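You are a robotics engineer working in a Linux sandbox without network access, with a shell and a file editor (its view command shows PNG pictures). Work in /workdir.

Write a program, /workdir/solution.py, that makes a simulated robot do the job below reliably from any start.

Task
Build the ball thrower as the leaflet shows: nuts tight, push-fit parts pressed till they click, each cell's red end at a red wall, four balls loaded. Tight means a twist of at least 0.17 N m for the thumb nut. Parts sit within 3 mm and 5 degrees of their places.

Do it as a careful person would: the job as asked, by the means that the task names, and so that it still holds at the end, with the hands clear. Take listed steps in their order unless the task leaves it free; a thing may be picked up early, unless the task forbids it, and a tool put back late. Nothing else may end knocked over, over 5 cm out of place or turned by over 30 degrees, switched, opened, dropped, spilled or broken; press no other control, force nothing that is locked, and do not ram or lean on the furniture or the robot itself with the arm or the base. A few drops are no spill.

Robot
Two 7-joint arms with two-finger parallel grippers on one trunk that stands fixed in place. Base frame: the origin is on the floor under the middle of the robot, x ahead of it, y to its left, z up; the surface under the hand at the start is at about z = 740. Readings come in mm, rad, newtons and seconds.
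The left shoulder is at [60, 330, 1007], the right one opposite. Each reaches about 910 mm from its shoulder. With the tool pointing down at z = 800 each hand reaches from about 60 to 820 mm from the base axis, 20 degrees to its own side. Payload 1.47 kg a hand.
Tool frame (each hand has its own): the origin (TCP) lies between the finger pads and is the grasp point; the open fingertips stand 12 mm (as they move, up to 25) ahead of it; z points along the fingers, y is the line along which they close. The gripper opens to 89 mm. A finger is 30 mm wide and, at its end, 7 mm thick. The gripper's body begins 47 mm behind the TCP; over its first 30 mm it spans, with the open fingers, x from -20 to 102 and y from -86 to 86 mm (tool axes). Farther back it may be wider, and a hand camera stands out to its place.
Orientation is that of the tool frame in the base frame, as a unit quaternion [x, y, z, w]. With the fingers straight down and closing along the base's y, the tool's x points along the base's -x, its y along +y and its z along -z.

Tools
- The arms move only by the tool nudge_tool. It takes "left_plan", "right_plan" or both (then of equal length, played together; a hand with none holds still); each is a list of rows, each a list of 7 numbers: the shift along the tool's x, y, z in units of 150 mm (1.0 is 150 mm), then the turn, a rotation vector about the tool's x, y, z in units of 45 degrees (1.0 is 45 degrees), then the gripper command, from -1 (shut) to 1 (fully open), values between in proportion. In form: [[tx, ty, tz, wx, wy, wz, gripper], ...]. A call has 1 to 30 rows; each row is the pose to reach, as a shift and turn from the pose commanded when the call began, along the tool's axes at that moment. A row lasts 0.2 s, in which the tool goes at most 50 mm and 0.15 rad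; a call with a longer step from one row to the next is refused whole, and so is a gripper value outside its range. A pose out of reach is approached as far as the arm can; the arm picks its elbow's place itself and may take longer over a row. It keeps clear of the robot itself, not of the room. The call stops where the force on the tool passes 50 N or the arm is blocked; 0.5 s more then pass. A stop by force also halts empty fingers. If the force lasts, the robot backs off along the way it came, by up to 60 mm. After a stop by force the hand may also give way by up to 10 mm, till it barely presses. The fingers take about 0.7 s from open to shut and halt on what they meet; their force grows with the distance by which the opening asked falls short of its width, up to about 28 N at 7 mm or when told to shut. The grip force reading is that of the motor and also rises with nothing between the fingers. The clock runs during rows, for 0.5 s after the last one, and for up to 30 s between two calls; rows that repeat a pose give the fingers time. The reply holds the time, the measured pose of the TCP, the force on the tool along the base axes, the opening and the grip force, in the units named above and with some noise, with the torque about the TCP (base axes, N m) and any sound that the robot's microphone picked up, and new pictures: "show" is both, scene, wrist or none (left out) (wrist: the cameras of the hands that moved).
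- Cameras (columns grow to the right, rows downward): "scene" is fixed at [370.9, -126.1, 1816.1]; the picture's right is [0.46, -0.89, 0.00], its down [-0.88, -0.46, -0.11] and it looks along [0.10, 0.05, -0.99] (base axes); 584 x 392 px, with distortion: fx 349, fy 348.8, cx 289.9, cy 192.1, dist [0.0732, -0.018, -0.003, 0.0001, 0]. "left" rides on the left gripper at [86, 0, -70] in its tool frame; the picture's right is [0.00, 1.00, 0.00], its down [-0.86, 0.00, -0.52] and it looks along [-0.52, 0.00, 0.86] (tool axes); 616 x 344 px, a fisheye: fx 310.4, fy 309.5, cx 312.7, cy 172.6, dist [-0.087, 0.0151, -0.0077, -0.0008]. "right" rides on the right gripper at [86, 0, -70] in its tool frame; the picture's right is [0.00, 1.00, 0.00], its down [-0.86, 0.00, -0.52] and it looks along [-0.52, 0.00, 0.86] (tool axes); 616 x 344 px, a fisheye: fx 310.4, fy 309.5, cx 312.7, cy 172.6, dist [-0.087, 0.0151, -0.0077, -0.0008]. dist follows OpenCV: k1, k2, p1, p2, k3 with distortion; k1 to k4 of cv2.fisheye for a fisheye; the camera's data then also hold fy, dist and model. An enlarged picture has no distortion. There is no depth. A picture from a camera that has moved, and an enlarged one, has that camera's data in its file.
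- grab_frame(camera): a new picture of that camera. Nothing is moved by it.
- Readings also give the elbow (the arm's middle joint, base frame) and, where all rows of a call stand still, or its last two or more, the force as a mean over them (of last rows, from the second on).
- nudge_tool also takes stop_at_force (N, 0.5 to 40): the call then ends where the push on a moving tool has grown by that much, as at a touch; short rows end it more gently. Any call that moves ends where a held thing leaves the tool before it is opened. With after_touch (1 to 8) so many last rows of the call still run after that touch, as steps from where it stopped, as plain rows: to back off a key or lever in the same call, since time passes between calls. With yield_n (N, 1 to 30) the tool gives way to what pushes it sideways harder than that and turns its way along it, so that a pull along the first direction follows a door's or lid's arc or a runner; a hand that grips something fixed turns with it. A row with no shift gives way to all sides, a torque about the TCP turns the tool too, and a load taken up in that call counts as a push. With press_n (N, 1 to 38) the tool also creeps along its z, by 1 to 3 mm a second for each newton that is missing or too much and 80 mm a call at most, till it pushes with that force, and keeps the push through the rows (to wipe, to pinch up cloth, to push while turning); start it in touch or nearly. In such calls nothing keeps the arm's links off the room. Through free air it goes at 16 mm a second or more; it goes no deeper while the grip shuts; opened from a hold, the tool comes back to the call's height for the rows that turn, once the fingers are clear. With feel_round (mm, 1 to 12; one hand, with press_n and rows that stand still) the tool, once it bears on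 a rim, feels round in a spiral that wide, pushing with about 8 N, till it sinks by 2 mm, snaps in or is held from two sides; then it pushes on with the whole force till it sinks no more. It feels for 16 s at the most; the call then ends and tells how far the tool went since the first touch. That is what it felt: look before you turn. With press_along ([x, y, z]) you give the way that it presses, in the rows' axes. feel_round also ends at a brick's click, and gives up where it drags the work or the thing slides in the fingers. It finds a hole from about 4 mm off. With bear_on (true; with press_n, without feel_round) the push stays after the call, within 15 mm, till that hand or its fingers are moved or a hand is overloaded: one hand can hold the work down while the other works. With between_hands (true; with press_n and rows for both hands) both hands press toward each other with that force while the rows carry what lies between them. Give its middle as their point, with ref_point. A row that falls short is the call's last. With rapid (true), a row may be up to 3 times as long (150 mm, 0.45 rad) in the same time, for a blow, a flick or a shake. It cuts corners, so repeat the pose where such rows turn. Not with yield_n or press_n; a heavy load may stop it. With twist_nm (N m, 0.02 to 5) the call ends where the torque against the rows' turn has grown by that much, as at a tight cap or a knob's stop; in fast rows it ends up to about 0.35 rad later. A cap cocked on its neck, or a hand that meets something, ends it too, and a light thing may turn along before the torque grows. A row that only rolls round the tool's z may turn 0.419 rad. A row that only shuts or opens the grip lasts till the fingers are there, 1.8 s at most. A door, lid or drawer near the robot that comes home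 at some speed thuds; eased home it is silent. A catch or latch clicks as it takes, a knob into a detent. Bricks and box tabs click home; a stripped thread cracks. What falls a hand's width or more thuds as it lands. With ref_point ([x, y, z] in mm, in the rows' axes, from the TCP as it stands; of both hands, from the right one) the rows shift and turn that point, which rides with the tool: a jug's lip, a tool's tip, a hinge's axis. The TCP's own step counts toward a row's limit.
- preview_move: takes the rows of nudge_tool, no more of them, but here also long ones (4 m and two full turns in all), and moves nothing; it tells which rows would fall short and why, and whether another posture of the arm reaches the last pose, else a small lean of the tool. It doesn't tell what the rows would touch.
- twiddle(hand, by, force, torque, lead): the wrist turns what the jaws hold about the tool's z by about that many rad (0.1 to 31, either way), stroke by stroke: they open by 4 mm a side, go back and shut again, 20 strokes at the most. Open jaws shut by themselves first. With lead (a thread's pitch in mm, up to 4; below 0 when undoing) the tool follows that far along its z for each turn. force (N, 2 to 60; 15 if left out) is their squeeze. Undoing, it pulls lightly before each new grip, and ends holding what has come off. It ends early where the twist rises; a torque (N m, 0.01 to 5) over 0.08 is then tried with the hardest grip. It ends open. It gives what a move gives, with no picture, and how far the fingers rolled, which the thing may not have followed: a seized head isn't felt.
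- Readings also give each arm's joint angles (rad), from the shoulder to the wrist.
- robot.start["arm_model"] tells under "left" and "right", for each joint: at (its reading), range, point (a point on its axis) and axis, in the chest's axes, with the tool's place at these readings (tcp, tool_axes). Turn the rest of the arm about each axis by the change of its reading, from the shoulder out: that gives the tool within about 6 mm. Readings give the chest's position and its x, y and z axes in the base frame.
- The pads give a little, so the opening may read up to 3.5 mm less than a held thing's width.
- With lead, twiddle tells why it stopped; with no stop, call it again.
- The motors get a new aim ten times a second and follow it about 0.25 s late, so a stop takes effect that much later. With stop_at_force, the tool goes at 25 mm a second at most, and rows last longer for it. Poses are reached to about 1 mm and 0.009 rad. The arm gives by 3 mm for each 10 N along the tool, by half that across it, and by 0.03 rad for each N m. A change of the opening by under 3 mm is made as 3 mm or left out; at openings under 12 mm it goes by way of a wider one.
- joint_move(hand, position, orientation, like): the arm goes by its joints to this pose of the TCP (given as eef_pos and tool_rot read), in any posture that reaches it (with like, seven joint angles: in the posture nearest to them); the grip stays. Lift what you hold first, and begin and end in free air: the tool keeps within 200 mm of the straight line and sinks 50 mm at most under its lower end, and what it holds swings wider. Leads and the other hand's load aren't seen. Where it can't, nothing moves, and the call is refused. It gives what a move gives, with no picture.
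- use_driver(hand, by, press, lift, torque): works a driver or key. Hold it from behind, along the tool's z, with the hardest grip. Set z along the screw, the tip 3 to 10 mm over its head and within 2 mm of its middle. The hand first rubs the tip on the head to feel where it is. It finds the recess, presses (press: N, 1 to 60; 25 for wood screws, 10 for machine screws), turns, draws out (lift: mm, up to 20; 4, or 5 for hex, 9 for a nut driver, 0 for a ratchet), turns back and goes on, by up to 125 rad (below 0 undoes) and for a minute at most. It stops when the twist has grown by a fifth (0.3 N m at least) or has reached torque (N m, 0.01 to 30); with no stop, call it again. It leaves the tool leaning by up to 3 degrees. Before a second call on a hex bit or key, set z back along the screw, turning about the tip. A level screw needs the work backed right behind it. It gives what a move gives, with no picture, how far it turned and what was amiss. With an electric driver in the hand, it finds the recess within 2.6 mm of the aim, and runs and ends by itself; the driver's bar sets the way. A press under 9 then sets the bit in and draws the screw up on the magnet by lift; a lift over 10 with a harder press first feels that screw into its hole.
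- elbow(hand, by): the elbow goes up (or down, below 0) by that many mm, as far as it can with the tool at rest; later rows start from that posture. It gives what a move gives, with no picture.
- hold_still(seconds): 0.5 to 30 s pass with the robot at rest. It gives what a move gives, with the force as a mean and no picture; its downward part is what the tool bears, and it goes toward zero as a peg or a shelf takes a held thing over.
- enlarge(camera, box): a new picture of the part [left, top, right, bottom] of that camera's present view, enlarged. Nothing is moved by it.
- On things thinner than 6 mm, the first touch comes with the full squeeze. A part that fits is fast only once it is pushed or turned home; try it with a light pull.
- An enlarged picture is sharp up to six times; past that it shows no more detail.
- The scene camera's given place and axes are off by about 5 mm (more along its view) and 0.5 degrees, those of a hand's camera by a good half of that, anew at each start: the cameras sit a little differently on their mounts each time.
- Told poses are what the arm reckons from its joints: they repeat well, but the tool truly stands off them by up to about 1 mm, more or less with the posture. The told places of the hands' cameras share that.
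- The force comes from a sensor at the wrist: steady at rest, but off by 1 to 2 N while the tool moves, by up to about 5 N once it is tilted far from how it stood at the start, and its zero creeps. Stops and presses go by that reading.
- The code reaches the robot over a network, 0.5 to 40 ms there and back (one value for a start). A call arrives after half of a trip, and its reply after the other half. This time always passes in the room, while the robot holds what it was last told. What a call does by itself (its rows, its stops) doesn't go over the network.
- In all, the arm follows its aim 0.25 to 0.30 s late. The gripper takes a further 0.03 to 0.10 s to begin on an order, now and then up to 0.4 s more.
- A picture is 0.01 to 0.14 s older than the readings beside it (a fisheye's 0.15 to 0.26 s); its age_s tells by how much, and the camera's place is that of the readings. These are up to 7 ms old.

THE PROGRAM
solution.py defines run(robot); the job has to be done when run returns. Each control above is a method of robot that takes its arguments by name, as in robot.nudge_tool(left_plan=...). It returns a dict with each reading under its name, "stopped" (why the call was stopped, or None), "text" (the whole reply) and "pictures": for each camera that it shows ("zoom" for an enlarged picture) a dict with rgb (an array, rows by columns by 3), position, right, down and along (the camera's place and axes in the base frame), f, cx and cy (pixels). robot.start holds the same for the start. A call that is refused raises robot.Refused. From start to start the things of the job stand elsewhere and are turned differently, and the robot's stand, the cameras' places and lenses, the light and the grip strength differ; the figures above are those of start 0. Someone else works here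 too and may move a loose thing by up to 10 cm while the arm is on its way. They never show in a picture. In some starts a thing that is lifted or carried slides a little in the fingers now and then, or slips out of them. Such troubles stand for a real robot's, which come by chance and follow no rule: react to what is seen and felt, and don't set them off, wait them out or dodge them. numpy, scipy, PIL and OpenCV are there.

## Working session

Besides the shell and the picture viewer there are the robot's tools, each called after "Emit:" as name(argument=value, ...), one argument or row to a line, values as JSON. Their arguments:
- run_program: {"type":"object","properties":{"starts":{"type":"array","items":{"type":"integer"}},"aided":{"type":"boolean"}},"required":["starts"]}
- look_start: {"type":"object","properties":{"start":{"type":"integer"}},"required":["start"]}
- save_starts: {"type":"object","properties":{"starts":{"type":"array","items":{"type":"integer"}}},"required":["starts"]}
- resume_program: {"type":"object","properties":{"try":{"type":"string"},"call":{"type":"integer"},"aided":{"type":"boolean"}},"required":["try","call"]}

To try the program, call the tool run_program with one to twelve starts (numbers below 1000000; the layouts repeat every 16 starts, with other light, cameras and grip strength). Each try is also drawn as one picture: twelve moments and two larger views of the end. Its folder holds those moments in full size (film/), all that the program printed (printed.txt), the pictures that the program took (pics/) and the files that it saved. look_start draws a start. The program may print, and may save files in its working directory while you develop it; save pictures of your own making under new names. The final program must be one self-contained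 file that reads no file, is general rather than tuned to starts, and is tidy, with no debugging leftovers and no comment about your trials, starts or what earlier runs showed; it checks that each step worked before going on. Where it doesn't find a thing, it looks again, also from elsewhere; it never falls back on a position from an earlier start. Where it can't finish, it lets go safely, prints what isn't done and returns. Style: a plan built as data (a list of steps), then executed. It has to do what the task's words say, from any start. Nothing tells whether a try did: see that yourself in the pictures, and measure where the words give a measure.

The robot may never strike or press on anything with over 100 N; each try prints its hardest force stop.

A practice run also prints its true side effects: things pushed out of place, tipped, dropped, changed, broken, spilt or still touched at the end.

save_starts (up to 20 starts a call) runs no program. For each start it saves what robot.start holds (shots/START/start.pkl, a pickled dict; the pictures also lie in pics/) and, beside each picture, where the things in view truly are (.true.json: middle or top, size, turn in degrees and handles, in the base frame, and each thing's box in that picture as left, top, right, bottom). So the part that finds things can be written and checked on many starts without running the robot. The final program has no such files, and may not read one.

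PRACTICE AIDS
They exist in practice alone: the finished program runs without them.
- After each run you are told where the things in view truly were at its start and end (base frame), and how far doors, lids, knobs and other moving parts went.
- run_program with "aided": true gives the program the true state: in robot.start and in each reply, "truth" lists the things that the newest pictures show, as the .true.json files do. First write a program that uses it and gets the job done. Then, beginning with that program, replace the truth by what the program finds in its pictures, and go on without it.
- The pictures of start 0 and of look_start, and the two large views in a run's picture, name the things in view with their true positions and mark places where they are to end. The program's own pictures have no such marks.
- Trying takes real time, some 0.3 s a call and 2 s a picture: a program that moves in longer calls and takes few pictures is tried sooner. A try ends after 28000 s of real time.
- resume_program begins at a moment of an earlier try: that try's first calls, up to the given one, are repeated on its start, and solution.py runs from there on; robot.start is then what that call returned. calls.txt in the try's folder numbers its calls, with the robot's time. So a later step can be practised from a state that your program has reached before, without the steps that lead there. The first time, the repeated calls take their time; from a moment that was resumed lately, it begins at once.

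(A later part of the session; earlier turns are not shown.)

```bash
cd /workdir; cat src/00_head.py src/10_geometry.py src/20_shape.py src/25_parts.py
```

```text
"""Builds the ball thrower as its leaflet shows."""
import functools
import itertools
from dataclasses import dataclass, field

import cv2
import numpy as np
from scipy.spatial.transform import Rotation


# ---------------------------------------------------------------- geometry

X, Y, Z = np.eye(3)


def unit(v):
    return v / (np.linalg.norm(v, axis=-1, keepdims=True) + 1e-12)


def dot(a, b):
    return (a * b).sum(-1)


def turn(axis, degrees):
    return Rotation.from_rotvec(np.asarray(axis, float) * np.radians(degrees)).as_matrix()


def angle_between(a, b):
    return np.degrees(np.arccos(np.clip(dot(unit(a), unit(b)), -1, 1)))


def wrap(degrees, period=360.0):
    return (degrees + period / 2) % period - period / 2


class Pose:
    """A frame, or an array of frames: its origin p (mm) and its axes, the columns of R."""

    def __init__(self, p=(0, 0, 0), R=np.eye(3)):
        self.p, self.R = np.array(p, float), np.array(R, float)

    @staticmethod
    def stack(poses):
        return Pose([pose.p for pose in poses], [pose.R for pose in poses])

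    def __getitem__(self, index):
        return Pose(self.p[index], self.R[index])

    def __mul__(self, other):
        return Pose((self.R @ other.p[..., None])[..., 0] + self.p, self.R @ other.R)

    def __call__(self, points):
        return np.asarray(points, float) @ self.R.T + self.p

    def inverse(self):
        return Pose(-self.R.T @ self.p, self.R.T)

    def shifted(self, by):
        return Pose(self.p + by, self.R)

    def raised(self, by):
        return self.shifted(by * Z)

    def changed(self, six, about):
        """Shifted by six[:3] and turned by six[3:] (rad) about a point, in the outer axes."""
        R = cv2.Rodrigues(np.asarray(six[3:], float))[0]
        return Pose(R @ (self.p - about) + about + six[:3], R @ self.R)

    def blend(self, other, share):
        spin = Rotation.from_matrix(self.R.T @ other.R).as_rotvec()
        return Pose(self.p + share * (other.p - self.p), self.R @ Rotation.from_rotvec(share * spin).as_matrix())

    def gap(self, other):
        """The distance (mm) and the angle (degrees) to another frame."""
        cosine = (np.trace(self.R.T @ other.R) - 1) / 2
        return float(np.linalg.norm(self.p - other.p)), float(np.degrees(np.arccos(np.clip(cosine, -1, 1))))

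    @property
    def heading(self):
        return float(np.degrees(np.arctan2(self.R[1, 0], self.R[0, 0])))


# ---------------------------------------------------------------- shapes

class Shape:
    """A part as boxes and turned bodies: its edges, its coloured skin and the room that it fills."""

    def __init__(self, step=2.0):
        self.step = step
        self.edges, self.skin, self.cones, self.boxes, self.tubes, self.balls = [], [], [], [], [], []

    def count(self, length, least=1):
        return max(least, int(length / self.step + 0.4137))

    def line(self, a, b):
        a, b = np.array(a, float), np.array(b, float)
        n = self.count(np.linalg.norm(b - a))
        points = a + np.outer((np.arange(n) + 0.5) / n, b - a)
        self.edges.append(np.hstack([points, np.tile(unit(b - a), (n, 1))]))
        return self

    def rectangle(self, x0, x1, y0, y1, z):
        corners = [(x0, y0, z), (x1, y0, z), (x1, y1, z), (x0, y1, z)]
        for a, b in zip(corners, corners[1:] + corners[:1]):
            self.line(a, b)
        return self

    def spokes(self, radius):
        n = self.count(2 * np.pi * radius, 12)
        a = (np.arange(n) + 0.5) * 2 * np.pi / n
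        return np.stack([np.cos(a), np.sin(a), 0 * a], 1)

    def circle(self, radius, z, at=(0, 0)):
        out = self.spokes(radius)
        self.edges.append(np.hstack([out * radius + [*at, z], np.cross(Z, out)]))
        return self

    def cover(self, points, normals, colour):
        self.skin.append((points, np.broadcast_to(normals, points.shape), colour))

    def box(self, x0, x1, y0, y1, z0, z1, colour, edges="tsb"):
        """edges: which of the top, side and bottom edges can be seen."""
        low, high = np.array([x0, y0, z0], float), np.array([x1, y1, z1], float)
        if "t" in edges:
            self.rectangle(x0, x1, y0, y1, z1)
        if "b" in edges:
            self.rectangle(x0, x1, y0, y1, z0)
        if "s" in edges:
            for x, y in itertools.product((x0, x1), (y0, y1)):
                self.line((x, y, z0), (x, y, z1))
        ticks = []
        for a, b in zip(low, high):
            n = self.count(b - a)
            ticks.append(a + (b - a) * (np.arange(n) + 0.5) / n)
        for axis, (sign, level) in itertools.product(range(3), ((-1, low), (1, high))):
            face = [[level[i]] if i == axis else ticks[i] for i in range(3)]
            self.cover(np.stack(np.meshgrid(*face), -1).reshape(-1, 3), sign * np.eye(3)[axis], colour)
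        self.boxes.append((low, high))
        return self

    def pocket(self, x0, x1, y0, y1, z0, z1, wall, colour):
        """Four walls round a hollow."""
        self.box(x0, x0 + wall, y0, y1, z0, z1, colour, "").box(x1 - wall, x1, y0, y1, z0, z1, colour, "")
        self.box(x0, x1, y0, y0 + wall, z0, z1, colour, "").box(x0, x1, y1 - wall, y1, z0, z1, colour, "")
        for x, y in itertools.product((x0, x1), (y0, y1)):
            self.line((x, y, z0), (x, y, z1))
        return self.rectangle(x0, x1, y0, y1, z0).rectangle(x0, x1, y0, y1, z1)

    def lathe(self, outline, colour, at=(0, 0), bore=0.0, rims=None, clear=False):
        """A turned body. outline: (radius, z) from the bottom up; rims: which of its corners show as edges."""
        outline, centre = np.array(outline, float), np.array([*at, 0.0])
        for i in range(len(outline)) if rims is None else rims:
            self.circle(*outline[i], at)
        path = np.vstack([(bore, outline[0, 1]), outline, (bore, outline[-1, 1])])
        for a, b in zip(path, path[1:]):
            n = self.count(np.linalg.norm(b - a))
            nr, nz = unit(np.array([b[1] - a[1], a[0] - b[0]]))
            for radius, z in a + np.outer((np.arange(n) + 0.5) / n, b - a):
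                out = self.spokes(radius)
                self.cover(centre + out * radius + z * Z, out * nr + nz * Z, colour)
                if b[1] - a[1] > 1.6:
                    self.cones.append((*at, z, radius, (b[0] - a[0]) / (b[1] - a[1])))
        for a, b in zip(outline, outline[1:]):
            cuts = np.linspace(a, b, int(abs(b[0] - a[0]) / 1.5) + 2)
            for (r0, z0), (r1, z1) in zip(cuts, cuts[1:]):
                self.tubes.append((*at, z0, z1, min(r0, r1), bore, clear))
        return self

    def sphere(self, radius, colour):
        a = np.linspace(0.1, np.pi - 0.1, 13)
        self.lathe(np.stack([radius * np.sin(a), -radius * np.cos(a)], 1), colour, rims=())
        self.cones = []
        self.balls.append(radius)
        return self

    def done(self):
        self.edges = np.vstack(self.edges) if self.edges else np.zeros((0, 6))
        self.cones = np.array(self.cones).reshape(-1, 5)
        self.points = np.vstack([s[0] for s in self.skin])
        self.normals = np.vstack([s[1] for s in self.skin])
        self.colours = np.concatenate([np.full(len(s[0]), s[2]) for s in self.skin])
        self.boxes, self.tubes = np.array(self.boxes).reshape(-1, 2, 3), np.array(self.tubes).reshape(-1, 7)
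        self.low, self.high = self.points.min(0), self.points.max(0)
        self.middle, self.radius = (self.low + self.high) / 2, np.linalg.norm(self.high - self.low) / 2
        return self

    def corners(self, margin=0.0):
        return np.array(list(itertools.product(*zip(self.low - margin, self.high + margin))))

    def distance(self, points):
        """How far each of the points (in the shape's frame) is from the solid; below 0 inside it."""
        q = points[:, None]
        x, y, z0, z1, radius, bore, _ = self.tubes.T
        r = np.hypot(q[..., 0] - x, q[..., 1] - y)
        off_tubes = np.stack([np.maximum(r - radius, np.where(bore > 0, bore - r, -radius)),
                              np.maximum(z0 - q[..., 2], q[..., 2] - z1)], -1)
        off_boxes = np.maximum(self.boxes[:, 0] - q, q - self.boxes[:, 1])
        return np.hstack([np.linalg.norm(np.maximum(off, 0), axis=-1) + np.minimum(off.max(-1), 0)
                          for off in (off_tubes, off_boxes)]).min(1)

    def hides(self, points, eye, play=0.15):
        """Which of the points (in the shape's frame) it hides from the eye."""
        q, way = points[:, None], (eye - points)[:, None] + 1e-9
        a, b = (self.boxes[:, 0] + play - q) / way, (self.boxes[:, 1] - play - q) / way
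        gone = (np.maximum(np.minimum(a, b).max(-1), 0) < np.minimum(np.maximum(a, b).min(-1), 1)).any(1)
        x, y, z0, z1, radius, bore, clear = self.tubes.T
        a, b = (z0 + play / 3 - q[..., 2]) / way[..., 2], (z1 - play / 3 - q[..., 2]) / way[..., 2]
        first, last = np.maximum(np.minimum(a, b), 0), np.minimum(np.maximum(a, b), 1)
        dx, dy, wx, wy = q[..., 0] - x, q[..., 1] - y, way[..., 0], way[..., 1]
        closest = np.clip(-(dx * wx + dy * wy) / (wx * wx + wy * wy), first, last)
        least, r0, r1 = (np.hypot(dx + t * wx, dy + t * wy) for t in (closest, first, last))
        return gone | ((first < last) & (least < radius - play) & (np.maximum(r0, r1) > bore + play) & (clear == 0)).any(1)

    def outline(self, eye):
        """Points and tangents of the edges and of the round bodies' contours, and which of them exist."""
        found, real = [self.edges], [np.ones(len(self.edges), bool)]
        x, y, z, radius, slope = self.cones.T
        cosine = (radius + slope * (eye[2] - z)) / (np.hypot(eye[0] - x, eye[1] - y) + 1e-6)
        for side in (-1, 1):
            a = np.arctan2(eye[1] - y, eye[0] - x) + side * np.arccos(np.clip(cosine, -1, 1))
            out = np.stack([np.cos(a), np.sin(a), 0 * a], 1)
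            found.append(np.hstack([self.cones[:, :3] + out * radius[:, None], unit(out * slope[:, None] + Z)]))
            real.append(abs(cosine) < 0.98)
        for radius in self.balls:
            far, way = np.linalg.norm(eye), unit(eye)
            across = unit(np.cross(way, [0.6, 0.8, 0.0]))
            out = self.spokes(radius) @ np.array([across, np.cross(way, across), way])
            ring = way * radius ** 2 / far + out * radius * np.sqrt(1 - (radius / far) ** 2)
            found.append(np.hstack([ring, np.cross(way, out)]))
            real.append(np.ones(len(out), bool))
        found = np.vstack(found)
        return found[:, :3], found[:, 3:], np.concatenate(real)


class Assembly:
    """A shape with others fixed to it, as far as pictures go: it has the edges of all, and the skin of the first."""

    def __init__(self, shape, fixed):
        self.members = [(shape, Pose()), *fixed]
        self.middle, self.points, self.normals, self.colours = shape.middle, shape.points, shape.normals, shape.colours

    def hides(self, points, eye):
        return hidden(points, eye, self.members)

    def outline(self, eye):
        found = []
        for shape, pose in self.members:
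            points, tangents, real = shape.outline(pose.inverse()(eye))
            found.append((pose(points), tangents @ pose.R.T, real))
        return [np.concatenate(each) for each in zip(*found)]


class Squashed:
    """A soft shape as it looks when it is squashed to a share of its width along one direction."""

    def __init__(self, shape, along, share):
        self.shape, self.middle = shape, shape.middle
        self.scale = np.eye(3) + (share - 1) * np.outer(along, along)

    def restored(self, points):
        return (points - self.middle) @ np.linalg.inv(self.scale) + self.middle

    def hides(self, points, eye):
        return self.shape.hides(self.restored(points), self.restored(eye))

    def outline(self, eye):
        points, tangents, real = self.shape.outline(self.restored(eye))
        return (points - self.middle) @ self.scale + self.middle, unit(tangents @ self.scale), real


def hidden(points, eye, solids):
    """Which points the solids, pairs of a shape and its pose, hide from the eye."""
    gone = np.zeros(len(points), bool)
    for shape, pose in solids:
        back = pose.inverse()
        gone[~gone] = shape.hides(back(points[~gone]), back(eye))
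    return gone


def clearance(points, solids, enough=8.0):
    """The least distance from the points to the solids."""
    least = enough
    for shape, pose in solids:
        local = pose.inverse()(points)
        near = local[((local > shape.low - least) & (local < shape.high + least)).all(1)]
        if len(near):
            least = min(least, shape.distance(near).min())
    return least


# ---------------------------------------------------------------- the kit's shapes (mm)
# Each has its origin under its middle. The base's x runs along the clamp plate, its y to the back.

ANY, WOOD, GREY, DARK, WHITE, RED, ORANGE, YELLOW, LIME, TEAL, BLUE, MAT = range(12)
DECK = 18.0     # the top of the base, over the mat
TABLE = 740.0   # the top of the table, over the floor


def base_shape():
    s = Shape(2.5).box(-119.3, 119.3, -84.5, 84.5, 3, DECK, WOOD, "t")
    for side in (-1, 1):
        cup = (side * 47.5, -50)
        s.lathe([(16, DECK), (16, 29.2)], GREY, cup, bore=12.6).circle(13.7, 29.2, cup).circle(12.6, DECK, cup)
        s.lathe([(2.9, DECK), (2.9, 63.9), (2, 65.1)], ANY, (side * 96, -50), rims=(2,))
    s.pocket(-18.45, 18.45, -12.45, 24.45, DECK, 26.55, 3.2, GREY).rectangle(-15.25, 15.25, -9.25, 21.25, DECK)
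    s.pocket(-14.25, 14.25, 52.5, 70.55, DECK, 51.5, 2.5, GREY).rectangle(-12.7, 12.7, 54, 69, 51.5)
    s.box(57.3, 98.7, 48.2, 54.2, DECK, 23.85, DARK).box(54.85, 101.15, 21.8, 27.8, DECK, 23.85, DARK)
    for y in (16, 56):
        s.box(-114, -42, y - 12, y + 12, DECK, 19.55, DARK, "tb")
        s.box(-114.1, -111.2, y - 9, y + 9, 19.55, 36.8, DARK, "ts").box(-44.7, -41.9, y - 9, y + 9, 19.55, 36.8, RED, "ts")
        for x, (a, b) in itertools.product((-102, -54), ((-12, -9.6), (9.6, 12))):
            s.box(x - 3, x + 3, y + a, y + b, 19.55, 30.8, DARK, "ts")
    return s.done()


def motor_shape():
    s = Shape(1.5).lathe([(12.1, 0), (12.1, 4.8)], DARK).lathe([(12.1, 4.8), (12.1, 30.3), (11.3, 31)], ANY, rims=(1, 2))
    s.lathe([(5.5, 31), (5.5, 49.6), (4.2, 50.8)], YELLOW, rims=(0, 1))
    return s.lathe([(4, 50.8), (4, 65.8), (2.8, 67)], YELLOW, rims=(1, 2)).done()


def spacer_shape():
    return Shape(1.2).lathe([(7.5, 0), (7.5, 31.2)], DARK, bore=3.3).circle(4.55, 31.2).circle(4.55, 0).done()


def plate_shape():
    s = Shape(2.5).box(-109, 109, -21, 21, 0.3, 4.7, WHITE)
    for side, z in itertools.product((-1, 1), (0.3, 4.7)):
        s.circle(6.8, z, (side * 47.5, 0)).circle(3.8, z, (side * 96, 0))
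    return s.done()


def nut_shape():
    s = Shape(1.2).lathe([(7.5, 0), (7.5, 4.7)], ANY, bore=3.2, rims=(0,))
    return s.lathe([(12.5, 4.7), (12.5, 14.75)], RED, bore=3.2).circle(3.3, 14.75).done()


def wheel_shape():
    s = Shape(2).lathe([(25.8, 0), (28, 2.7), (28, 18.9), (25.8, 21.6)], DARK, bore=20.8, rims=(1, 2, 3))
    s.lathe([(20.8, 0), (20.8, 21.6)], YELLOW, bore=4.2)
    return s.circle(19.35, 21.6).circle(8, 21.8).circle(5.45, 21.8).done()


def cell_shape():
    """Its z runs along it, from its middle to the red end."""
    s = Shape(1.5).lathe([(8.6, -32.1), (9.15, -31.55), (9.15, 21)], TEAL, rims=(0, 2)).circle(5.05, -32.3)
    return s.lathe([(9.15, 21), (9.15, 31.55), (8.6, 32.1)], RED, rims=(1,)).done()


def pegs_shape():
    """The pegs that keep a cell from rolling on the mat; x runs along the cell."""
    s = Shape()
    for x, y in itertools.product((-22, 22), (-10, 10)):
        s.box(x - 3, x + 3, y - 3, y + 3, 0, 5.5, DARK, "")
    return s.done()


def board_shape():
    s = Shape(1.5).box(-23, 23, -15, 15, 8.2, 9.6, RED)
    s.box(-19.1, 19.1, 11.8, 14.5, 0, 8.2, DARK, "sb").box(-21.55, 21.55, -14.5, -11.8, 0, 8.2, DARK, "sb")
    s.box(-22, -8, -14, 14, 9.6, 21.6, DARK).box(3.55, 16.45, -6.45, 6.45, 9.6, 17.6, ANY)
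    return s.lathe([(3, 17.6), (3, 29.4), (2, 30.4)], ANY, (10, 0), rims=(1, 2)).done()


def knob_shape():
    return Shape(1.2).lathe([(9.55, 0), (9.55, 15.9), (8.4, 17)], WHITE).done()


def servo_shape():
    s = Shape(1.2).box(-11.5, 11.5, -6, 6, 0, 22, BLUE)
    s.box(-16, -11.5, -6, 6, 16, 17.8, BLUE).box(11.5, 16, -6, 6, 16, 17.8, BLUE)
    s.lathe([(5.8, 22), (5.8, 26.2)], BLUE, (-5.5, 0)).lathe([(3.5, 26.2), (3.5, 30.7)], WHITE, (-5.5, 0))
    return s.box(-2.5, 18.5, -2.5, 2.5, 29.2, 30.6, WHITE, "t").done()


def feeder_shape():
    s = Shape(2.5).box(-15, 15, -15, 15, 0, 36.5, ORANGE, "sb").box(-25, 25, -28, 24.8, 36.5, 39, ORANGE)
    s.box(-25, -21.6, -18, 24.8, 39, 83.4, ORANGE, "ts").box(21.6, 25, -18, 24.8, 39, 83.4, ORANGE, "ts")
    s.box(-21.6, 21.6, 21.8, 24.8, 39, 50.2, ORANGE, "t").box(-21.6, 21.6, 21.8, 24.8, 64, 83.4, ORANGE, "tb")
    s.lathe([(26.95, 83.4), (26.95, 89.4)], ORANGE, bore=21.3, rims=(0,))
    return s.lathe([(26.95, 89.4), (26.95, 99.4)], ORANGE, bore=23.9, rims=(1,)).circle(25.4, 99.4).circle(23.9, 89.4).done()


def tube_shape():
    s = Shape(2.5).lathe([(23.55, 0), (23.55, 99.5)], ANY, bore=21.3, rims=(0,), clear=True)
    return s.lathe([(24.4, 99.5), (28.95, 119.5)], BLUE, bore=21.3).circle(21.1, 99.5).circle(26.65, 119.5).done()


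def ball_shape():
    """Its origin is its middle."""
    return Shape(2).sphere(20, LIME).done()


def finger_reach(opening):
    """How far the fingertips stand ahead of the TCP at that opening."""
    return np.sqrt(55 ** 2 - (opening / 2 - 8.9) ** 2) - 30


@functools.lru_cache(maxsize=None)
def hand_shape(opening, whole=True):
    """The gripper in the tool frame: its fingers, and if whole also the links, the body and the camera."""
    s, tip, half = Shape(3 if whole else 1.2), finger_reach(opening), opening / 2
    knee = 86 - 0.36 * (89 - opening)
    for side in (-1, 1):
        def piece(width, y0, y1, z0, z1):
            s.box(-width, width, *sorted((side * y0, side * y1)), z0, z1, DARK, "")

        piece(15.6, half + 0.1, half + 6.5, tip - 37, tip - 0.6)
        piece(8, half + 6.5, half + 13.5, tip - 37, tip - 8)
        piece(13, half + 3, half + 18, tip - 60, tip - 37)
        if whole:
            piece(10, half + 18, half + 27, tip - 70, tip - 47)
            piece(10, half + 27, half + 37, tip - 75, tip - 55)
            piece(8, 40, knee, tip - 90, tip - 62)
        s.line((-15, side * half, tip - 33), (-15, side * half, tip - 3))
        s.line((-13, side * half, tip - 0.6), (13, side * half, tip - 0.6))
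        for y in (1.85, 6.6):
            s.line((16.45, side * (half + y), tip - 35), (16.45, side * (half + y), tip - 4))
        s.line((15.3, side * (half + 2), tip - 0.45), (15.3, side * (half + 6.4), tip - 0.45))
    if whole:
        s.step = 6
        s.box(-21, 31, -51, 51, -80, -45, WHITE, "").box(-55, 38, -51, 51, -160, -78, WHITE, "")
        s.box(73, 111, -16, 16, -100, -61, DARK, "").box(38, 80, -7, 7, -125, -88, DARK, "")
    return s.done()
```

```bash
cd /workdir; cat src/27_kinds.py src/30_view.py src/32_fit.py src/34_find.py
```

```text
@dataclass(frozen=True)
class Grip:
    """The pads close on the point, width apart, along the part's y turned by spin; their tips pass it by one of depths."""
    width: float
    point: tuple
    depths: tuple
    spin: float = 0


@dataclass(eq=False)
class Kind:
    """A kind of part. Its first grip is the one to fit it with; the others serve to stand it up."""
    name: str
    shape: Shape
    colour: int
    usual: float               # the share of its edges that a good picture bears out
    grips: tuple = ()
    period: float = 0          # the turn about its z after which it looks the same; 0 if it is round
    reversible: bool = False   # whether it looks the same upside down

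    @property
    def upright(self):
        """How it is turned in the thrower, against the base."""
        return turn(Y, 90) if self is CELL else np.eye(3)

    @property
    def coloured(self):
        """The middle of the skin that has its main colour."""
        return self.shape.points[self.shape.colours == self.colour].mean(0)

    def tilt(self, R):
        """How far that turn tips it from how it is in the thrower (degrees)."""
        tilt = abs(angle_between(R[2], Z) - angle_between(self.upright[2], Z))
        return 0.0 if self is BALL else min(tilt, 180 - tilt) if self.reversible else tilt

    def likenesses(self, pose):
        """The poses in which it looks as it does at this one."""
        poses = [pose * Pose(R=turn(Z, spin)) for spin in np.arange(0, 360, self.period or 15)]
        return poses + [each * self.reversal for each in poses if self.reversible]

    @property
    def reversal(self):
        return Pose(2 * self.shape.middle * Z, turn(X, 180))

    def nearest(self, pose, other):
        """Of the poses in which it looks as it does at pose, the one nearest to the other."""
        if self.reversible and pose.R[:, 2] @ other.R[:, 2] < 0:
            pose = pose * self.reversal
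        R = pose.R.T @ other.R
        spin = np.degrees(np.arctan2(R[1, 0] - R[0, 1], R[0, 0] + R[1, 1]))
        return pose * Pose(R=R if self is BALL else turn(Z, spin - wrap(spin, self.period) if self.period else spin))


PEGS = pegs_shape()
BASE = Kind("base", base_shape(), WOOD, 0.52, period=360)
PLATE = Kind("clamp plate", plate_shape(), WHITE, 0.7, (Grip(42, (0, 0, 2.5), (7, 4, 1.5)),), 180, True)
FEEDER = Kind("feeder", feeder_shape(), ORANGE, 0.6,
              (Grip(54, (0, 0, 91), (10, 6)), Grip(54, (0, 0, 91), (10, 6), 90),
               Grip(30, (0, 0, 22), (10, 6)), Grip(30, (0, 0, 22), (10, 6), 90)), 360)
TUBE = Kind("tube", tube_shape(), BLUE, 0.68,
            (Grip(58, (0, 0, 117.5), (14, 10)), Grip(47, (0, 0, 75), (10, 6)), Grip(47, (0, 0, 25), (10, 6))))
WHEEL = Kind("flywheel", wheel_shape(), YELLOW, 0.5, (Grip(56, (0, 0, 10.8), (7.5, 4, 1)),), reversible=True)
BALL = Kind("ball", ball_shape(), LIME, 0.7, (Grip(40, (0, 0, 0), (8, 5)),))
CELL = Kind("cell", cell_shape(), TEAL, 0.7, (Grip(18.3, (0, 0, 0), (6, 3, 1)), Grip(18.3, (0, 0, 15), (6, 3)),
                                              Grip(18.3, (0, 0, -15), (6, 3))))
BOARD = Kind("control board", board_shape(), RED, 0.5, (Grip(30, (0, 0, 9), (2,)), Grip(46, (0, 0, 9), (6, 3), 90)), 360)
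MOTOR = Kind("motor", motor_shape(), YELLOW, 0.52, (Grip(24, (0, 0, 22), (8, 5, 2)),))
SERVO = Kind("servo", servo_shape(), BLUE, 0.55,
             (Grip(12, (-2, 0, 21), (3.5, 1)), Grip(12, (0, 0, 13), (5, 2)), Grip(32, (0, 0, 17), (5, 2), 90)), 360)
NUT = Kind("thumb nut", nut_shape(), RED, 0.65, (Grip(25, (0, 0, 9.7), (6, 3, 1)),))
KNOB = Kind("knob", knob_shape(), WHITE, 0.5, (Grip(19.1, (0, 0, 11), (6, 3)), Grip(19.1, (0, 0, 8), (3, 1))))
SPACER = Kind("spacer", spacer_shape(), DARK, 0.66, (Grip(15, (0, 0, 22), (10, 5, 2)),), reversible=True)
KINDS = (BASE, PLATE, FEEDER, TUBE, WHEEL, BALL, CELL, BOARD, MOTOR, SERVO, NUT, KNOB, SPACER)  # the largest first


# ---------------------------------------------------------------- the leaflet

@dataclass(eq=False)
class Step:
    """One part to fit, and its place on the base."""
    name: str
    kind: Kind
    place: tuple
    finish: str          # how it gets home: it rests, is screwed, is pushed in the grip, is pressed by the fingertips, or drops
    entry: float = 0     # how far over its place it first meets its seat
    inside: float = 15   # below this height it has found its way in
    top: tuple = ()      # where fingertips can press on it: x and z from its place, and how far apart they are
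    fall: float = 0      # how far over its place it is let go

    @property
    def seat(self):
        return Pose(self.place, self.kind.upright)

    @property
    def handover(self):
        return self.seat.raised(self.fall)


TIGHT = 0.28   # N m, with some to spare over what the thumb nuts need

PLAN = [
    Step("left motor", MOTOR, (-47.5, -50, DECK), "rest", 12, 3),
    Step("right motor", MOTOR, (47.5, -50, DECK), "rest", 12, 3),
    Step("left spacer", SPACER, (-96, -50, DECK), "rest", 47, 3),
    Step("right spacer", SPACER, (96, -50, DECK), "rest", 47, 3),
    Step("clamp plate", PLATE, (0, -50, 49), "rest", 36, 2.5),
    Step("left thumb nut", NUT, (-96, -50, 54), "screw", 11, 8.3),
    Step("right thumb nut", NUT, (96, -50, 54), "screw", 11, 8.3),
    Step("left flywheel", WHEEL, (-47.5, -50, 67), "push", 18, 8, (0, 21.6, 36)),
    Step("right flywheel", WHEEL, (47.5, -50, 67), "push", 18, 8, (0, 21.6, 36)),
    Step("front cell", CELL, (-78, 16, 29), "push", 17, 7.5, (0, 9.2, 0)),
    Step("back cell", CELL, (-78, 56, 29), "push", 17, 7.5, (0, 9.2, 0)),
    Step("control board", BOARD, (78, 38, DECK), "push", 6, 3.5, (10, 30.4, 0)),
    Step("knob", KNOB, (88, 38, 36.5), "push", 12, 6, (0, 17, 0)),
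    Step("servo", SERVO, (0, 61.5, 44.8), "push", 7.5, 4, (-2, 30.7, 0)),
    Step("feeder", FEEDER, (0, 6, DECK), "press", 9, 5, (0, 99.4, 43)),
    Step("tube", TUBE, (0, 6, 107.9), "press", 10, 6, (0, 119.5, 46)),
    Step("first ball", BALL, (0, 6, 77), "drop", fall=162),
    Step("second ball", BALL, (0, 6, 117), "drop", fall=122),
    Step("third ball", BALL, (0, 6, 157), "drop", fall=82),
    Step("fourth ball", BALL, (0, 6, 197), "drop", fall=42),
]


# ---------------------------------------------------------------- pictures

# Each colour against the mat's: the logs of red / green, of blue / green and of the brightness, with their spreads.
TINTS = {WOOD: ((0.45, -0.02, 0.55), (0.12, 0.1, 0.35)), GREY: ((0.31, 0.24, -0.15), (0.13, 0.11, 0.4)),
         DARK: ((0.25, 0.19, -0.95), (0.2, 0.13, 0.4)), WHITE: ((0.25, 0.22, 0.8), (0.11, 0.09, 0.35)),
         RED: ((1.1, 0.2, 0.3), (0.3, 0.15, 0.5)), ORANGE: ((0.93, -0.6, 0.4), (0.2, 0.22, 0.5)),
         YELLOW: ((0.38, -0.75, 0.3), (0.15, 0.3, 0.5)), LIME: ((-0.07, -0.5, 0.5), (0.13, 0.17, 0.4)),
         TEAL: ((-0.52, 0.27, 0.3), (0.2, 0.13, 0.45)), BLUE: ((-0.05, 0.85, 0.2), (0.28, 0.25, 0.55)),
         MAT: ((0.0, 0.0, -0.1), (0.07, 0.06, 0.35))}


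class View:
    """One picture and its camera; told is where the robot says that the camera was, mount corrects that."""

    def __init__(self, picture, mount=Pose(), mat=(-0.24, -0.2, 4.5)):
        self.rgb = np.ascontiguousarray(picture["rgb"])
        axes = np.stack([picture[k] for k in ("right", "down", "along")], 1)
        self.told = Pose(picture["position"], Rotation.from_matrix(axes).as_matrix())
        self.camera = self.told * mount
        self.focal = np.array([picture["f"], picture.get("fy", picture["f"])], float)
        self.centre = np.array([picture["cx"], picture["cy"]], float)
        self.model, self.dist = picture.get("model"), picture.get("dist")
        self.size = np.array(self.rgb.shape[1::-1])
        self.smooth = {}
        logs = np.log(self.blurred(0.7 if self.model else 1.5) + 8)
        self.tones = np.dstack([logs[..., 0] - logs[..., 1], logs[..., 2] - logs[..., 1], logs.max(-1)])
        self.mat, some = np.array(mat), self.tones[::4, ::4].reshape(-1, 3)
        for _ in range(4):
            green = np.linalg.norm(some[:, :2] - self.mat[:2], axis=1) < 0.13
            if green.mean() > 0.02:
                self.mat = np.median(some[green], 0)

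    def gains(self):
        """For each colour and pixel, from -1 to 1: whether the pixel has that colour rather than another."""
        tones = np.moveaxis(self.tones - np.float32(self.mat), -1, 0).copy()
        likely = np.zeros((MAT + 1, *tones.shape[1:]), np.float32)
        for colour, (means, spreads) in TINTS.items():
            likely[colour] = np.exp(-0.5 * sum(((tone - mean) / spread) ** 2 for tone, mean, spread in zip(tones, means, spreads)))
        rivals = likely.sum(0) - likely + 0.012
        for colour, kin in ((GREY, DARK), (DARK, GREY), (YELLOW, ORANGE), (ORANGE, YELLOW), (WHITE, GREY)):
            rivals[colour] -= 0.9 * likely[kin]
        gains = (likely - rivals) / (likely + rivals)
        gains[ANY] = -0.3 * gains[MAT]
        return gains

    def sample(self, maps, points, layer=0):
        """The maps' values where these points appear; 0 outside the picture."""
        pixels = self.project(points)
        u, v = np.moveaxis(np.clip(pixels + 0.5, 0, self.size - 1).astype(int), -1, 0)
        return maps.reshape(-1, *self.size[::-1])[layer, v, u] * self.within(pixels, 0)

    def project(self, points, camera=None):
        camera = camera or self.camera
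        q = (points - camera.p) @ camera.R
        if self.model == "fisheye":
            r = np.hypot(q[..., 0], q[..., 1]) + 1e-9
            t = np.arctan2(r, q[..., 2])
            bent = t * np.polyval([*self.dist[::-1], 1], np.minimum(t, 1.15) ** 2)
            flat = q[..., :2] * (np.where(t < 1.15, bent, 50) / r)[..., None]
        else:
            flat = q[..., :2] / np.maximum(q[..., 2:], 1e-3)
            if self.model:
                flat = flat * np.polyval([self.dist[1], self.dist[0], 1], np.minimum((flat ** 2).sum(-1), 1.5))[..., None]
        return flat * self.focal + self.centre

    def within(self, pixels, margin=3):
        return ((pixels > margin) & (pixels < self.size - 1 - margin)).all(-1)

    def scale(self, point):
        """Pixels for a millimetre at that point."""
        return self.focal[0] / np.linalg.norm(point - self.camera.p)

    def blurred(self, sigma):
        sigma = max(0.7, round(sigma * 2) / 2)
        if sigma not in self.smooth:
            self.smooth[sigma] = cv2.GaussianBlur(self.rgb.astype(np.float32), (0, 0), sigma)
        return self.smooth[sigma]

    def steps(self, pixels, normals, reach, sigma):
        """Offsets along the normals (px), and how sharply the colour changes there."""
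        pitch = max(0.5, sigma / 2)
        offsets = np.arange(-np.ceil(reach / pitch) - 2, np.ceil(reach / pitch) + 3) * pitch
        profile = 0
        for aside in (-1.5 * sigma, 0, 1.5 * sigma):
            at = (pixels + aside * normals[:, ::-1] * [1, -1])[:, None] + offsets[:, None] * normals[:, None]
            profile = profile + cv2.remap(self.blurred(sigma), at.astype(np.float32), None, cv2.INTER_LINEAR,
                                          borderMode=cv2.BORDER_REPLICATE)
        change = (profile[:, 2:] - profile[:, :-2]) / (profile.mean(1, keepdims=True) + 75)
        return offsets[1:-1], np.linalg.norm(change, axis=-1) * max(sigma, 1) / (2 * pitch)


def edge_points(view, shape, pose, others, most=700):
    """The shape's edge points that the view can see (in the shape's frame), with their tangents."""
    points, tangents, seen = shape.outline(pose.inverse()(view.camera.p))
    index = np.flatnonzero(seen & view.within(view.project(pose(points)), 6))
    index = index[::len(index) // (2 * most) + 1]
    index = index[~hidden(pose(points[index]), view.camera.p, [(shape, pose), *others])]
    return points[index], tangents[index]


def edges_across(view, pixels, normals, scale, reach, keep):
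    """The sharpest edges within reach along each normal: their offsets (mm) and how plain they are (0 to 1)."""
    offsets, sharp = view.steps(pixels, normals, reach * scale, float(np.clip(0.2 * scale, 0.7, 2.0)))
    a, b, c = sharp[:, :-2], sharp[:, 1:-1], sharp[:, 2:]
    height = np.where((b >= a) & (b > c), b, 0)
    place = offsets[1:-1] + np.clip(0.5 * (a - c) / (a - 2 * b + c - 1e-9), -0.5, 0.5) * (offsets[1] - offsets[0])
    best = np.argsort(-height, 1)[:, :keep]
    height = np.take_along_axis(height, best, 1)
    plain = 0.7 * np.clip((height - 0.012) / 0.03, 0, 1) + 0.3 * np.clip((height - 0.04) / 0.1, 0, 1)
    return np.take_along_axis(place, best, 1) / scale, plain


def best_state(slopes, places, plain, state, reach):
    """Searches for the state (in units of the spread) that lays the most model edges on picture edges."""
    chance = np.random.default_rng(0)
    grid = np.arange(-reach - 1, reach + 1.01, 0.08)
    rows, tried = np.arange(len(slopes)), state[None]
    for blur, stride, children in ((0.9, 0.5 * reach, 1500), (0.8, 0.8, 40), (0.6, 0.6, 40), (0.45, 0.4, 40),
                                   (0.3, 0.25, 40), (0.25, 0.15, 40)):
        table = (plain[..., None] * np.exp(-0.5 * ((grid - places[..., None]) / blur) ** 2)).max(1)
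        table[:, [0, -1]] = 0
        shape = np.linalg.cholesky(np.linalg.inv(np.eye(6) + 2 * slopes.T @ slopes / (len(slopes) * stride ** 2)))
        steps = chance.standard_normal((children, len(tried), 6)) @ shape.T
        tried = np.vstack([tried, (tried + steps).reshape(-1, 6)])
        index = np.clip(((tried - state) @ slopes.T - grid[0]) / 0.08 + 0.5, 0, len(grid) - 1).astype(int)
        merit = table[rows, index].mean(1) - 0.006 * (tried ** 2).sum(1)
        tried = tried[np.argsort(-merit)[:16]]
    return tried[0]


def fit(view, shape, guess, spread, others=(), reach=4.0, axes=np.eye(3), start=None):
    """Fits a shape's edges to a picture. spread: the guess's likely error along (mm) and about (degrees) the axes.

    Returns the pose and the share of the edges that the picture bears out.
    """
    spread = np.r_[spread[:3], np.radians(spread[3:])]
    both, about = np.kron(np.eye(2), axes), guess(shape.middle)
    state, weights = np.zeros(6), np.zeros(1)
    if start is not None:
        state = both.T @ np.r_[start(shape.middle) - about, Rotation.from_matrix(start.R @ guess.R.T).as_rotvec()] / spread

    def posed(state):
        return guess.changed(both @ (state * spread), about)

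    for wide in (reach, 0, 0) if reach < 2.5 else (reach, 1.5, 0, 0):
        pose = posed(state)
        points, tangents = edge_points(view, shape, pose, others, 250 if wide else 700)
        if len(points) < 12:
            return pose, 0.0
        pixels, scale = view.project(pose(points)), view.scale(pose(points).mean(0))
        normals = unit(view.project(pose(points + 0.1 * tangents)) - pixels)[:, ::-1] * [1, -1]
        slopes = np.stack([((view.project(posed(state + nudge)(points)) - pixels) * normals).sum(1)
                           for nudge in 0.01 * np.eye(6)], 1) / (0.01 * scale)
        places, plain = edges_across(view, pixels, normals, scale, wide + 1, 6 if wide else 3)
        if wide:
            state = best_state(slopes, places, plain, state, wide)
            continue
        first, blur = state, max(0.17, 0.6 / scale)
        for _ in range(5):
            misses = places - (slopes @ (state - first))[:, None]
            merit = plain / (1 + (misses / blur) ** 2) ** 2
            weights, misses = merit.max(1), misses[np.arange(len(misses)), merit.argmax(1)]
            trust = weights / (0.25 * blur) ** 2 * min(1.0, 40 / (weights.sum() + 1e-9))
            state = state + np.linalg.solve(slopes.T @ (slopes * trust[:, None]) + np.eye(6),
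                                            slopes.T @ (trust * misses) - state)
    return posed(state), float(weights.mean())


# ---------------------------------------------------------------- finding parts by their colours

def resting(shape, R, at, level):
    """The shape turned by R, with its middle over the point at and its lowest point on the level."""
    lowest = (shape.points @ R[2]).min()
    return Pose([*(at[:2] - (R @ shape.middle)[:2]), level - lowest], R)


@functools.lru_cache(maxsize=None)
def rests(kind):
    """The turns in which a part can lie on a flat top, the one that it has in the thrower first."""
    points = kind.shape.points - kind.shape.points.mean(0)
    chance, found = np.random.default_rng(0), [kind.upright]
    for up in (Z, -Z, X, -X, Y, -Y) if kind.period else (Z, -Z, X):
        for stride in np.repeat((0.1, 0.05, 0.02, 0.005), 3):
            tried = unit(np.vstack([up, up + stride * chance.standard_normal((30, 3)) * (1, bool(kind.period), 1)]))
            up = tried[np.argmax((points @ tried.T).min(0))]
        if all(angle_between(up, R[2]) > 25 for R in found) and kind is not BALL:
            found.append(Rotation.align_vectors([Z], [up])[0].as_matrix())
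    return found


def laid_flat(kind, pose, eye, level):
    """The pose in which it would lie flat on the level and look nearly the same from the eye, or None."""
    if kind is BALL:
        pose = Pose(pose.p)
    for up in (R[2] for R in rests(kind)):
        if not kind.period:
            up = np.r_[unit(pose.R[2, :2]) * np.hypot(*up[:2]), up[2]]
        if angle_between(up, pose.R[2]) < 15:
            R, middle = Rotation.align_vectors([Z], [pose.R @ up])[0].as_matrix() @ pose.R, pose(kind.shape.middle)
            height = resting(kind.shape, R, middle, level)(kind.shape.middle)[2]
            return resting(kind.shape, R, eye + (middle - eye) * (height - eye[2]) / (middle[2] - eye[2]), level)
    return None


def unexplained(view, solids):
    """The view's gain for every colour, less what the known solids account for."""
    gains, known = view.gains, np.zeros(view.size[::-1], bool)
    for shape, pose in solids:
        points = pose(shape.points)
        pixels = view.project(points)
        inside = view.within(pixels, -10)
        if inside.any():
            reach = (shape.step + 1.5) * view.scale(points[inside].mean(0)) + 1
            for colour in set(shape.colours[inside]):
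                dots = np.ones(known.shape, np.uint8)
                dots[tuple(np.clip(pixels[inside & (shape.colours == colour)], 0, view.size - 1).astype(int).T[::-1])] = 0
                known |= (cv2.distanceTransform(dots, cv2.DIST_L2, 3) < reach) & (gains[colour] > -0.5)
    return np.where(known, np.minimum(gains, 0), gains)


def colour_spots(view, gains, kind, grid, count):
    """Those points of the grid at which the part's main colour shows most, the best first."""
    if not len(grid):
        return []
    area = (kind.shape.colours == kind.colour).sum() * kind.shape.step ** 2
    radius = np.sqrt(area / 4 / np.pi)
    blur = 0.45 * radius * view.scale(grid[np.argmin(np.linalg.norm(grid - view.camera.p, axis=1))])
    merit = view.sample(cv2.GaussianBlur(np.maximum(gains[kind.colour], 0), (0, 0), blur), grid)
    merit *= view.sample(gains[kind.colour], grid) > 0
    spots = []
    while len(spots) < count and merit.max() > 0.12:
        spots.append(grid[merit.argmax()])
        merit[np.linalg.norm(grid - spots[-1], axis=1) < max(1.5 * radius, kind.shape.radius)] = 0
    return spots


@functools.lru_cache(maxsize=None)
def aspects(kind):
    """Some of a part's skin about its middle, directions all round, and how much of each bit shows from each."""
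    shape, k = kind.shape, np.arange(160) + 0.5
    up, round_about = 1 - 2 * k / len(k), k * np.pi * (3 - 5 ** 0.5)
    ways = np.stack([np.sqrt(1 - up ** 2) * np.cos(round_about), np.sqrt(1 - up ** 2) * np.sin(round_about), up], 1)
    some = np.random.default_rng(0).choice(len(shape.points), 1500 if kind is BASE else 600)
    points, normals = shape.points[some], shape.normals[some]
    shown = np.array([np.maximum(normals @ way, 0) * ~shape.hides(points + 0.3 * normals, 2000 * way) for way in ways])
    kept = shown[up > 0.5 if kind is BASE else up > -1].max(0) > 0.3
    return points[kept] - shape.middle, shape.colours[some][kept], ways, shown[:, kept] / shown.sum(1).mean()


def colour_poses(view, gains, kind, spot, turns, levels, loose=False):
    """Poses that explain the colours round a spot, the best first, each with how well its colours show (-1 to 1).

    A loose part may lean any way and lie at any height.
    """
    shape, eye, chance = kind.shape, view.camera.p, np.random.default_rng(0)
    points, colours, ways, shown = aspects(kind)
    anchors, ray = points[colours == kind.colour], unit(spot - eye)
    starts = [resting(shape, turn(Z, yaw) @ R, spot, level) for R in turns for level in levels
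              for yaw in range(0, 360 if kind.period or loose or abs(R[2, 2]) < 0.9 else 1, 45)]
    R, p = np.array([pose.R for pose in starts])[:, None], np.array([pose(shape.middle) for pose in starts])[:, None]
    for stride, children in ((1, 80), (0.7, 30), (0.5, 30), (0.3, 30), (0.2, 30), (0.1, 30), (0.05, 30)):
        dice = chance.standard_normal((len(R), children, 7)) * stride
        dice[:, 0] = 0
        twist = dice[..., :3] * (0.35 * loose, 0.35 * loose, 0.3)
        R = Rotation.from_rotvec(twist.reshape(-1, 3)).as_matrix().reshape(*twist.shape, 3) @ R
        if stride == 1:
            anchor = (R @ anchors[chance.integers(len(anchors), size=R.shape[:2])][..., None])[..., 0]
            p = eye + ray * ((p + anchor - eye)[..., 2:] / ray[2]) - anchor
        p = p + 0.3 * min(shape.radius, 80) * dice[..., 3:6] * (stride < 1, stride < 1, 0) + 15 * loose * dice[..., 6:] * ray
        weight = shown[(np.einsum("abij,abi->abj", R, eye - p) @ ways.T).argmax(-1)]
        total = dot(weight, view.sample(gains, p[:, :, None] + points @ np.swapaxes(R, -1, -2), colours))
        merit = total * (np.linalg.norm(spot - eye) / np.linalg.norm(p - eye, axis=-1)) ** 2
        share = total / (weight @ np.where(colours == ANY, 0.15, 1))
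        best = merit.argmax(1)
        merit, share, R, p = (each[np.arange(len(best)), best] for each in (merit, share, R, p))
        order = np.argsort(-merit)[:max(8, len(merit) * 2 // 3)]
        share, R, p = share[order], R[order, None], p[order, None]
    found = []
    for value, R, p in zip(share, R[:, 0], p[:, 0]):
        pose = Pose(p - R @ shape.middle, R)
        if all(np.any(np.greater(kind.nearest(other, pose).gap(pose), (5, 15))) for _, other in found):
            found.append((value, pose))
    return found


def agreement(view, shape, pose, others):
    """The share of the shape's skin in view that has its colour there, and the share of it that is in view."""
    some = np.flatnonzero(shape.colours != ANY)
    some = some[::len(some) // 1200 + 1]
    points = pose(shape.points[some])
    weight = np.maximum((shape.normals[some] @ pose.R.T * unit(view.camera.p - points)).sum(1) - 0.15, 0)
    weight[weight > 0] *= ~hidden(points[weight > 0], view.camera.p, [(shape, pose)])
    whole = weight.sum() + 1e-9
    weight *= view.within(view.project(points))
    weight[weight > 0] *= ~hidden(points[weight > 0], view.camera.p, others)
    gains = view.sample(view.gains, points, shape.colours[some])
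    return float(weight @ (gains + 1) / 2 / (weight.sum() + 1e-9)), float(weight.sum() / whole)


def greenness(view, middle, others):
    """How green the picture is where a ball with that middle would show, be it through the tube's haze."""
    points = middle + BALL.shape.points[BALL.shape.normals @ unit(view.camera.p - middle) > 0.7]
    points = points[view.within(view.project(points)) & ~hidden(points, view.camera.p, others)]
    return -float(np.median(view.sample(view.tones[..., :2].sum(-1), points))) if len(points) else np.nan
```

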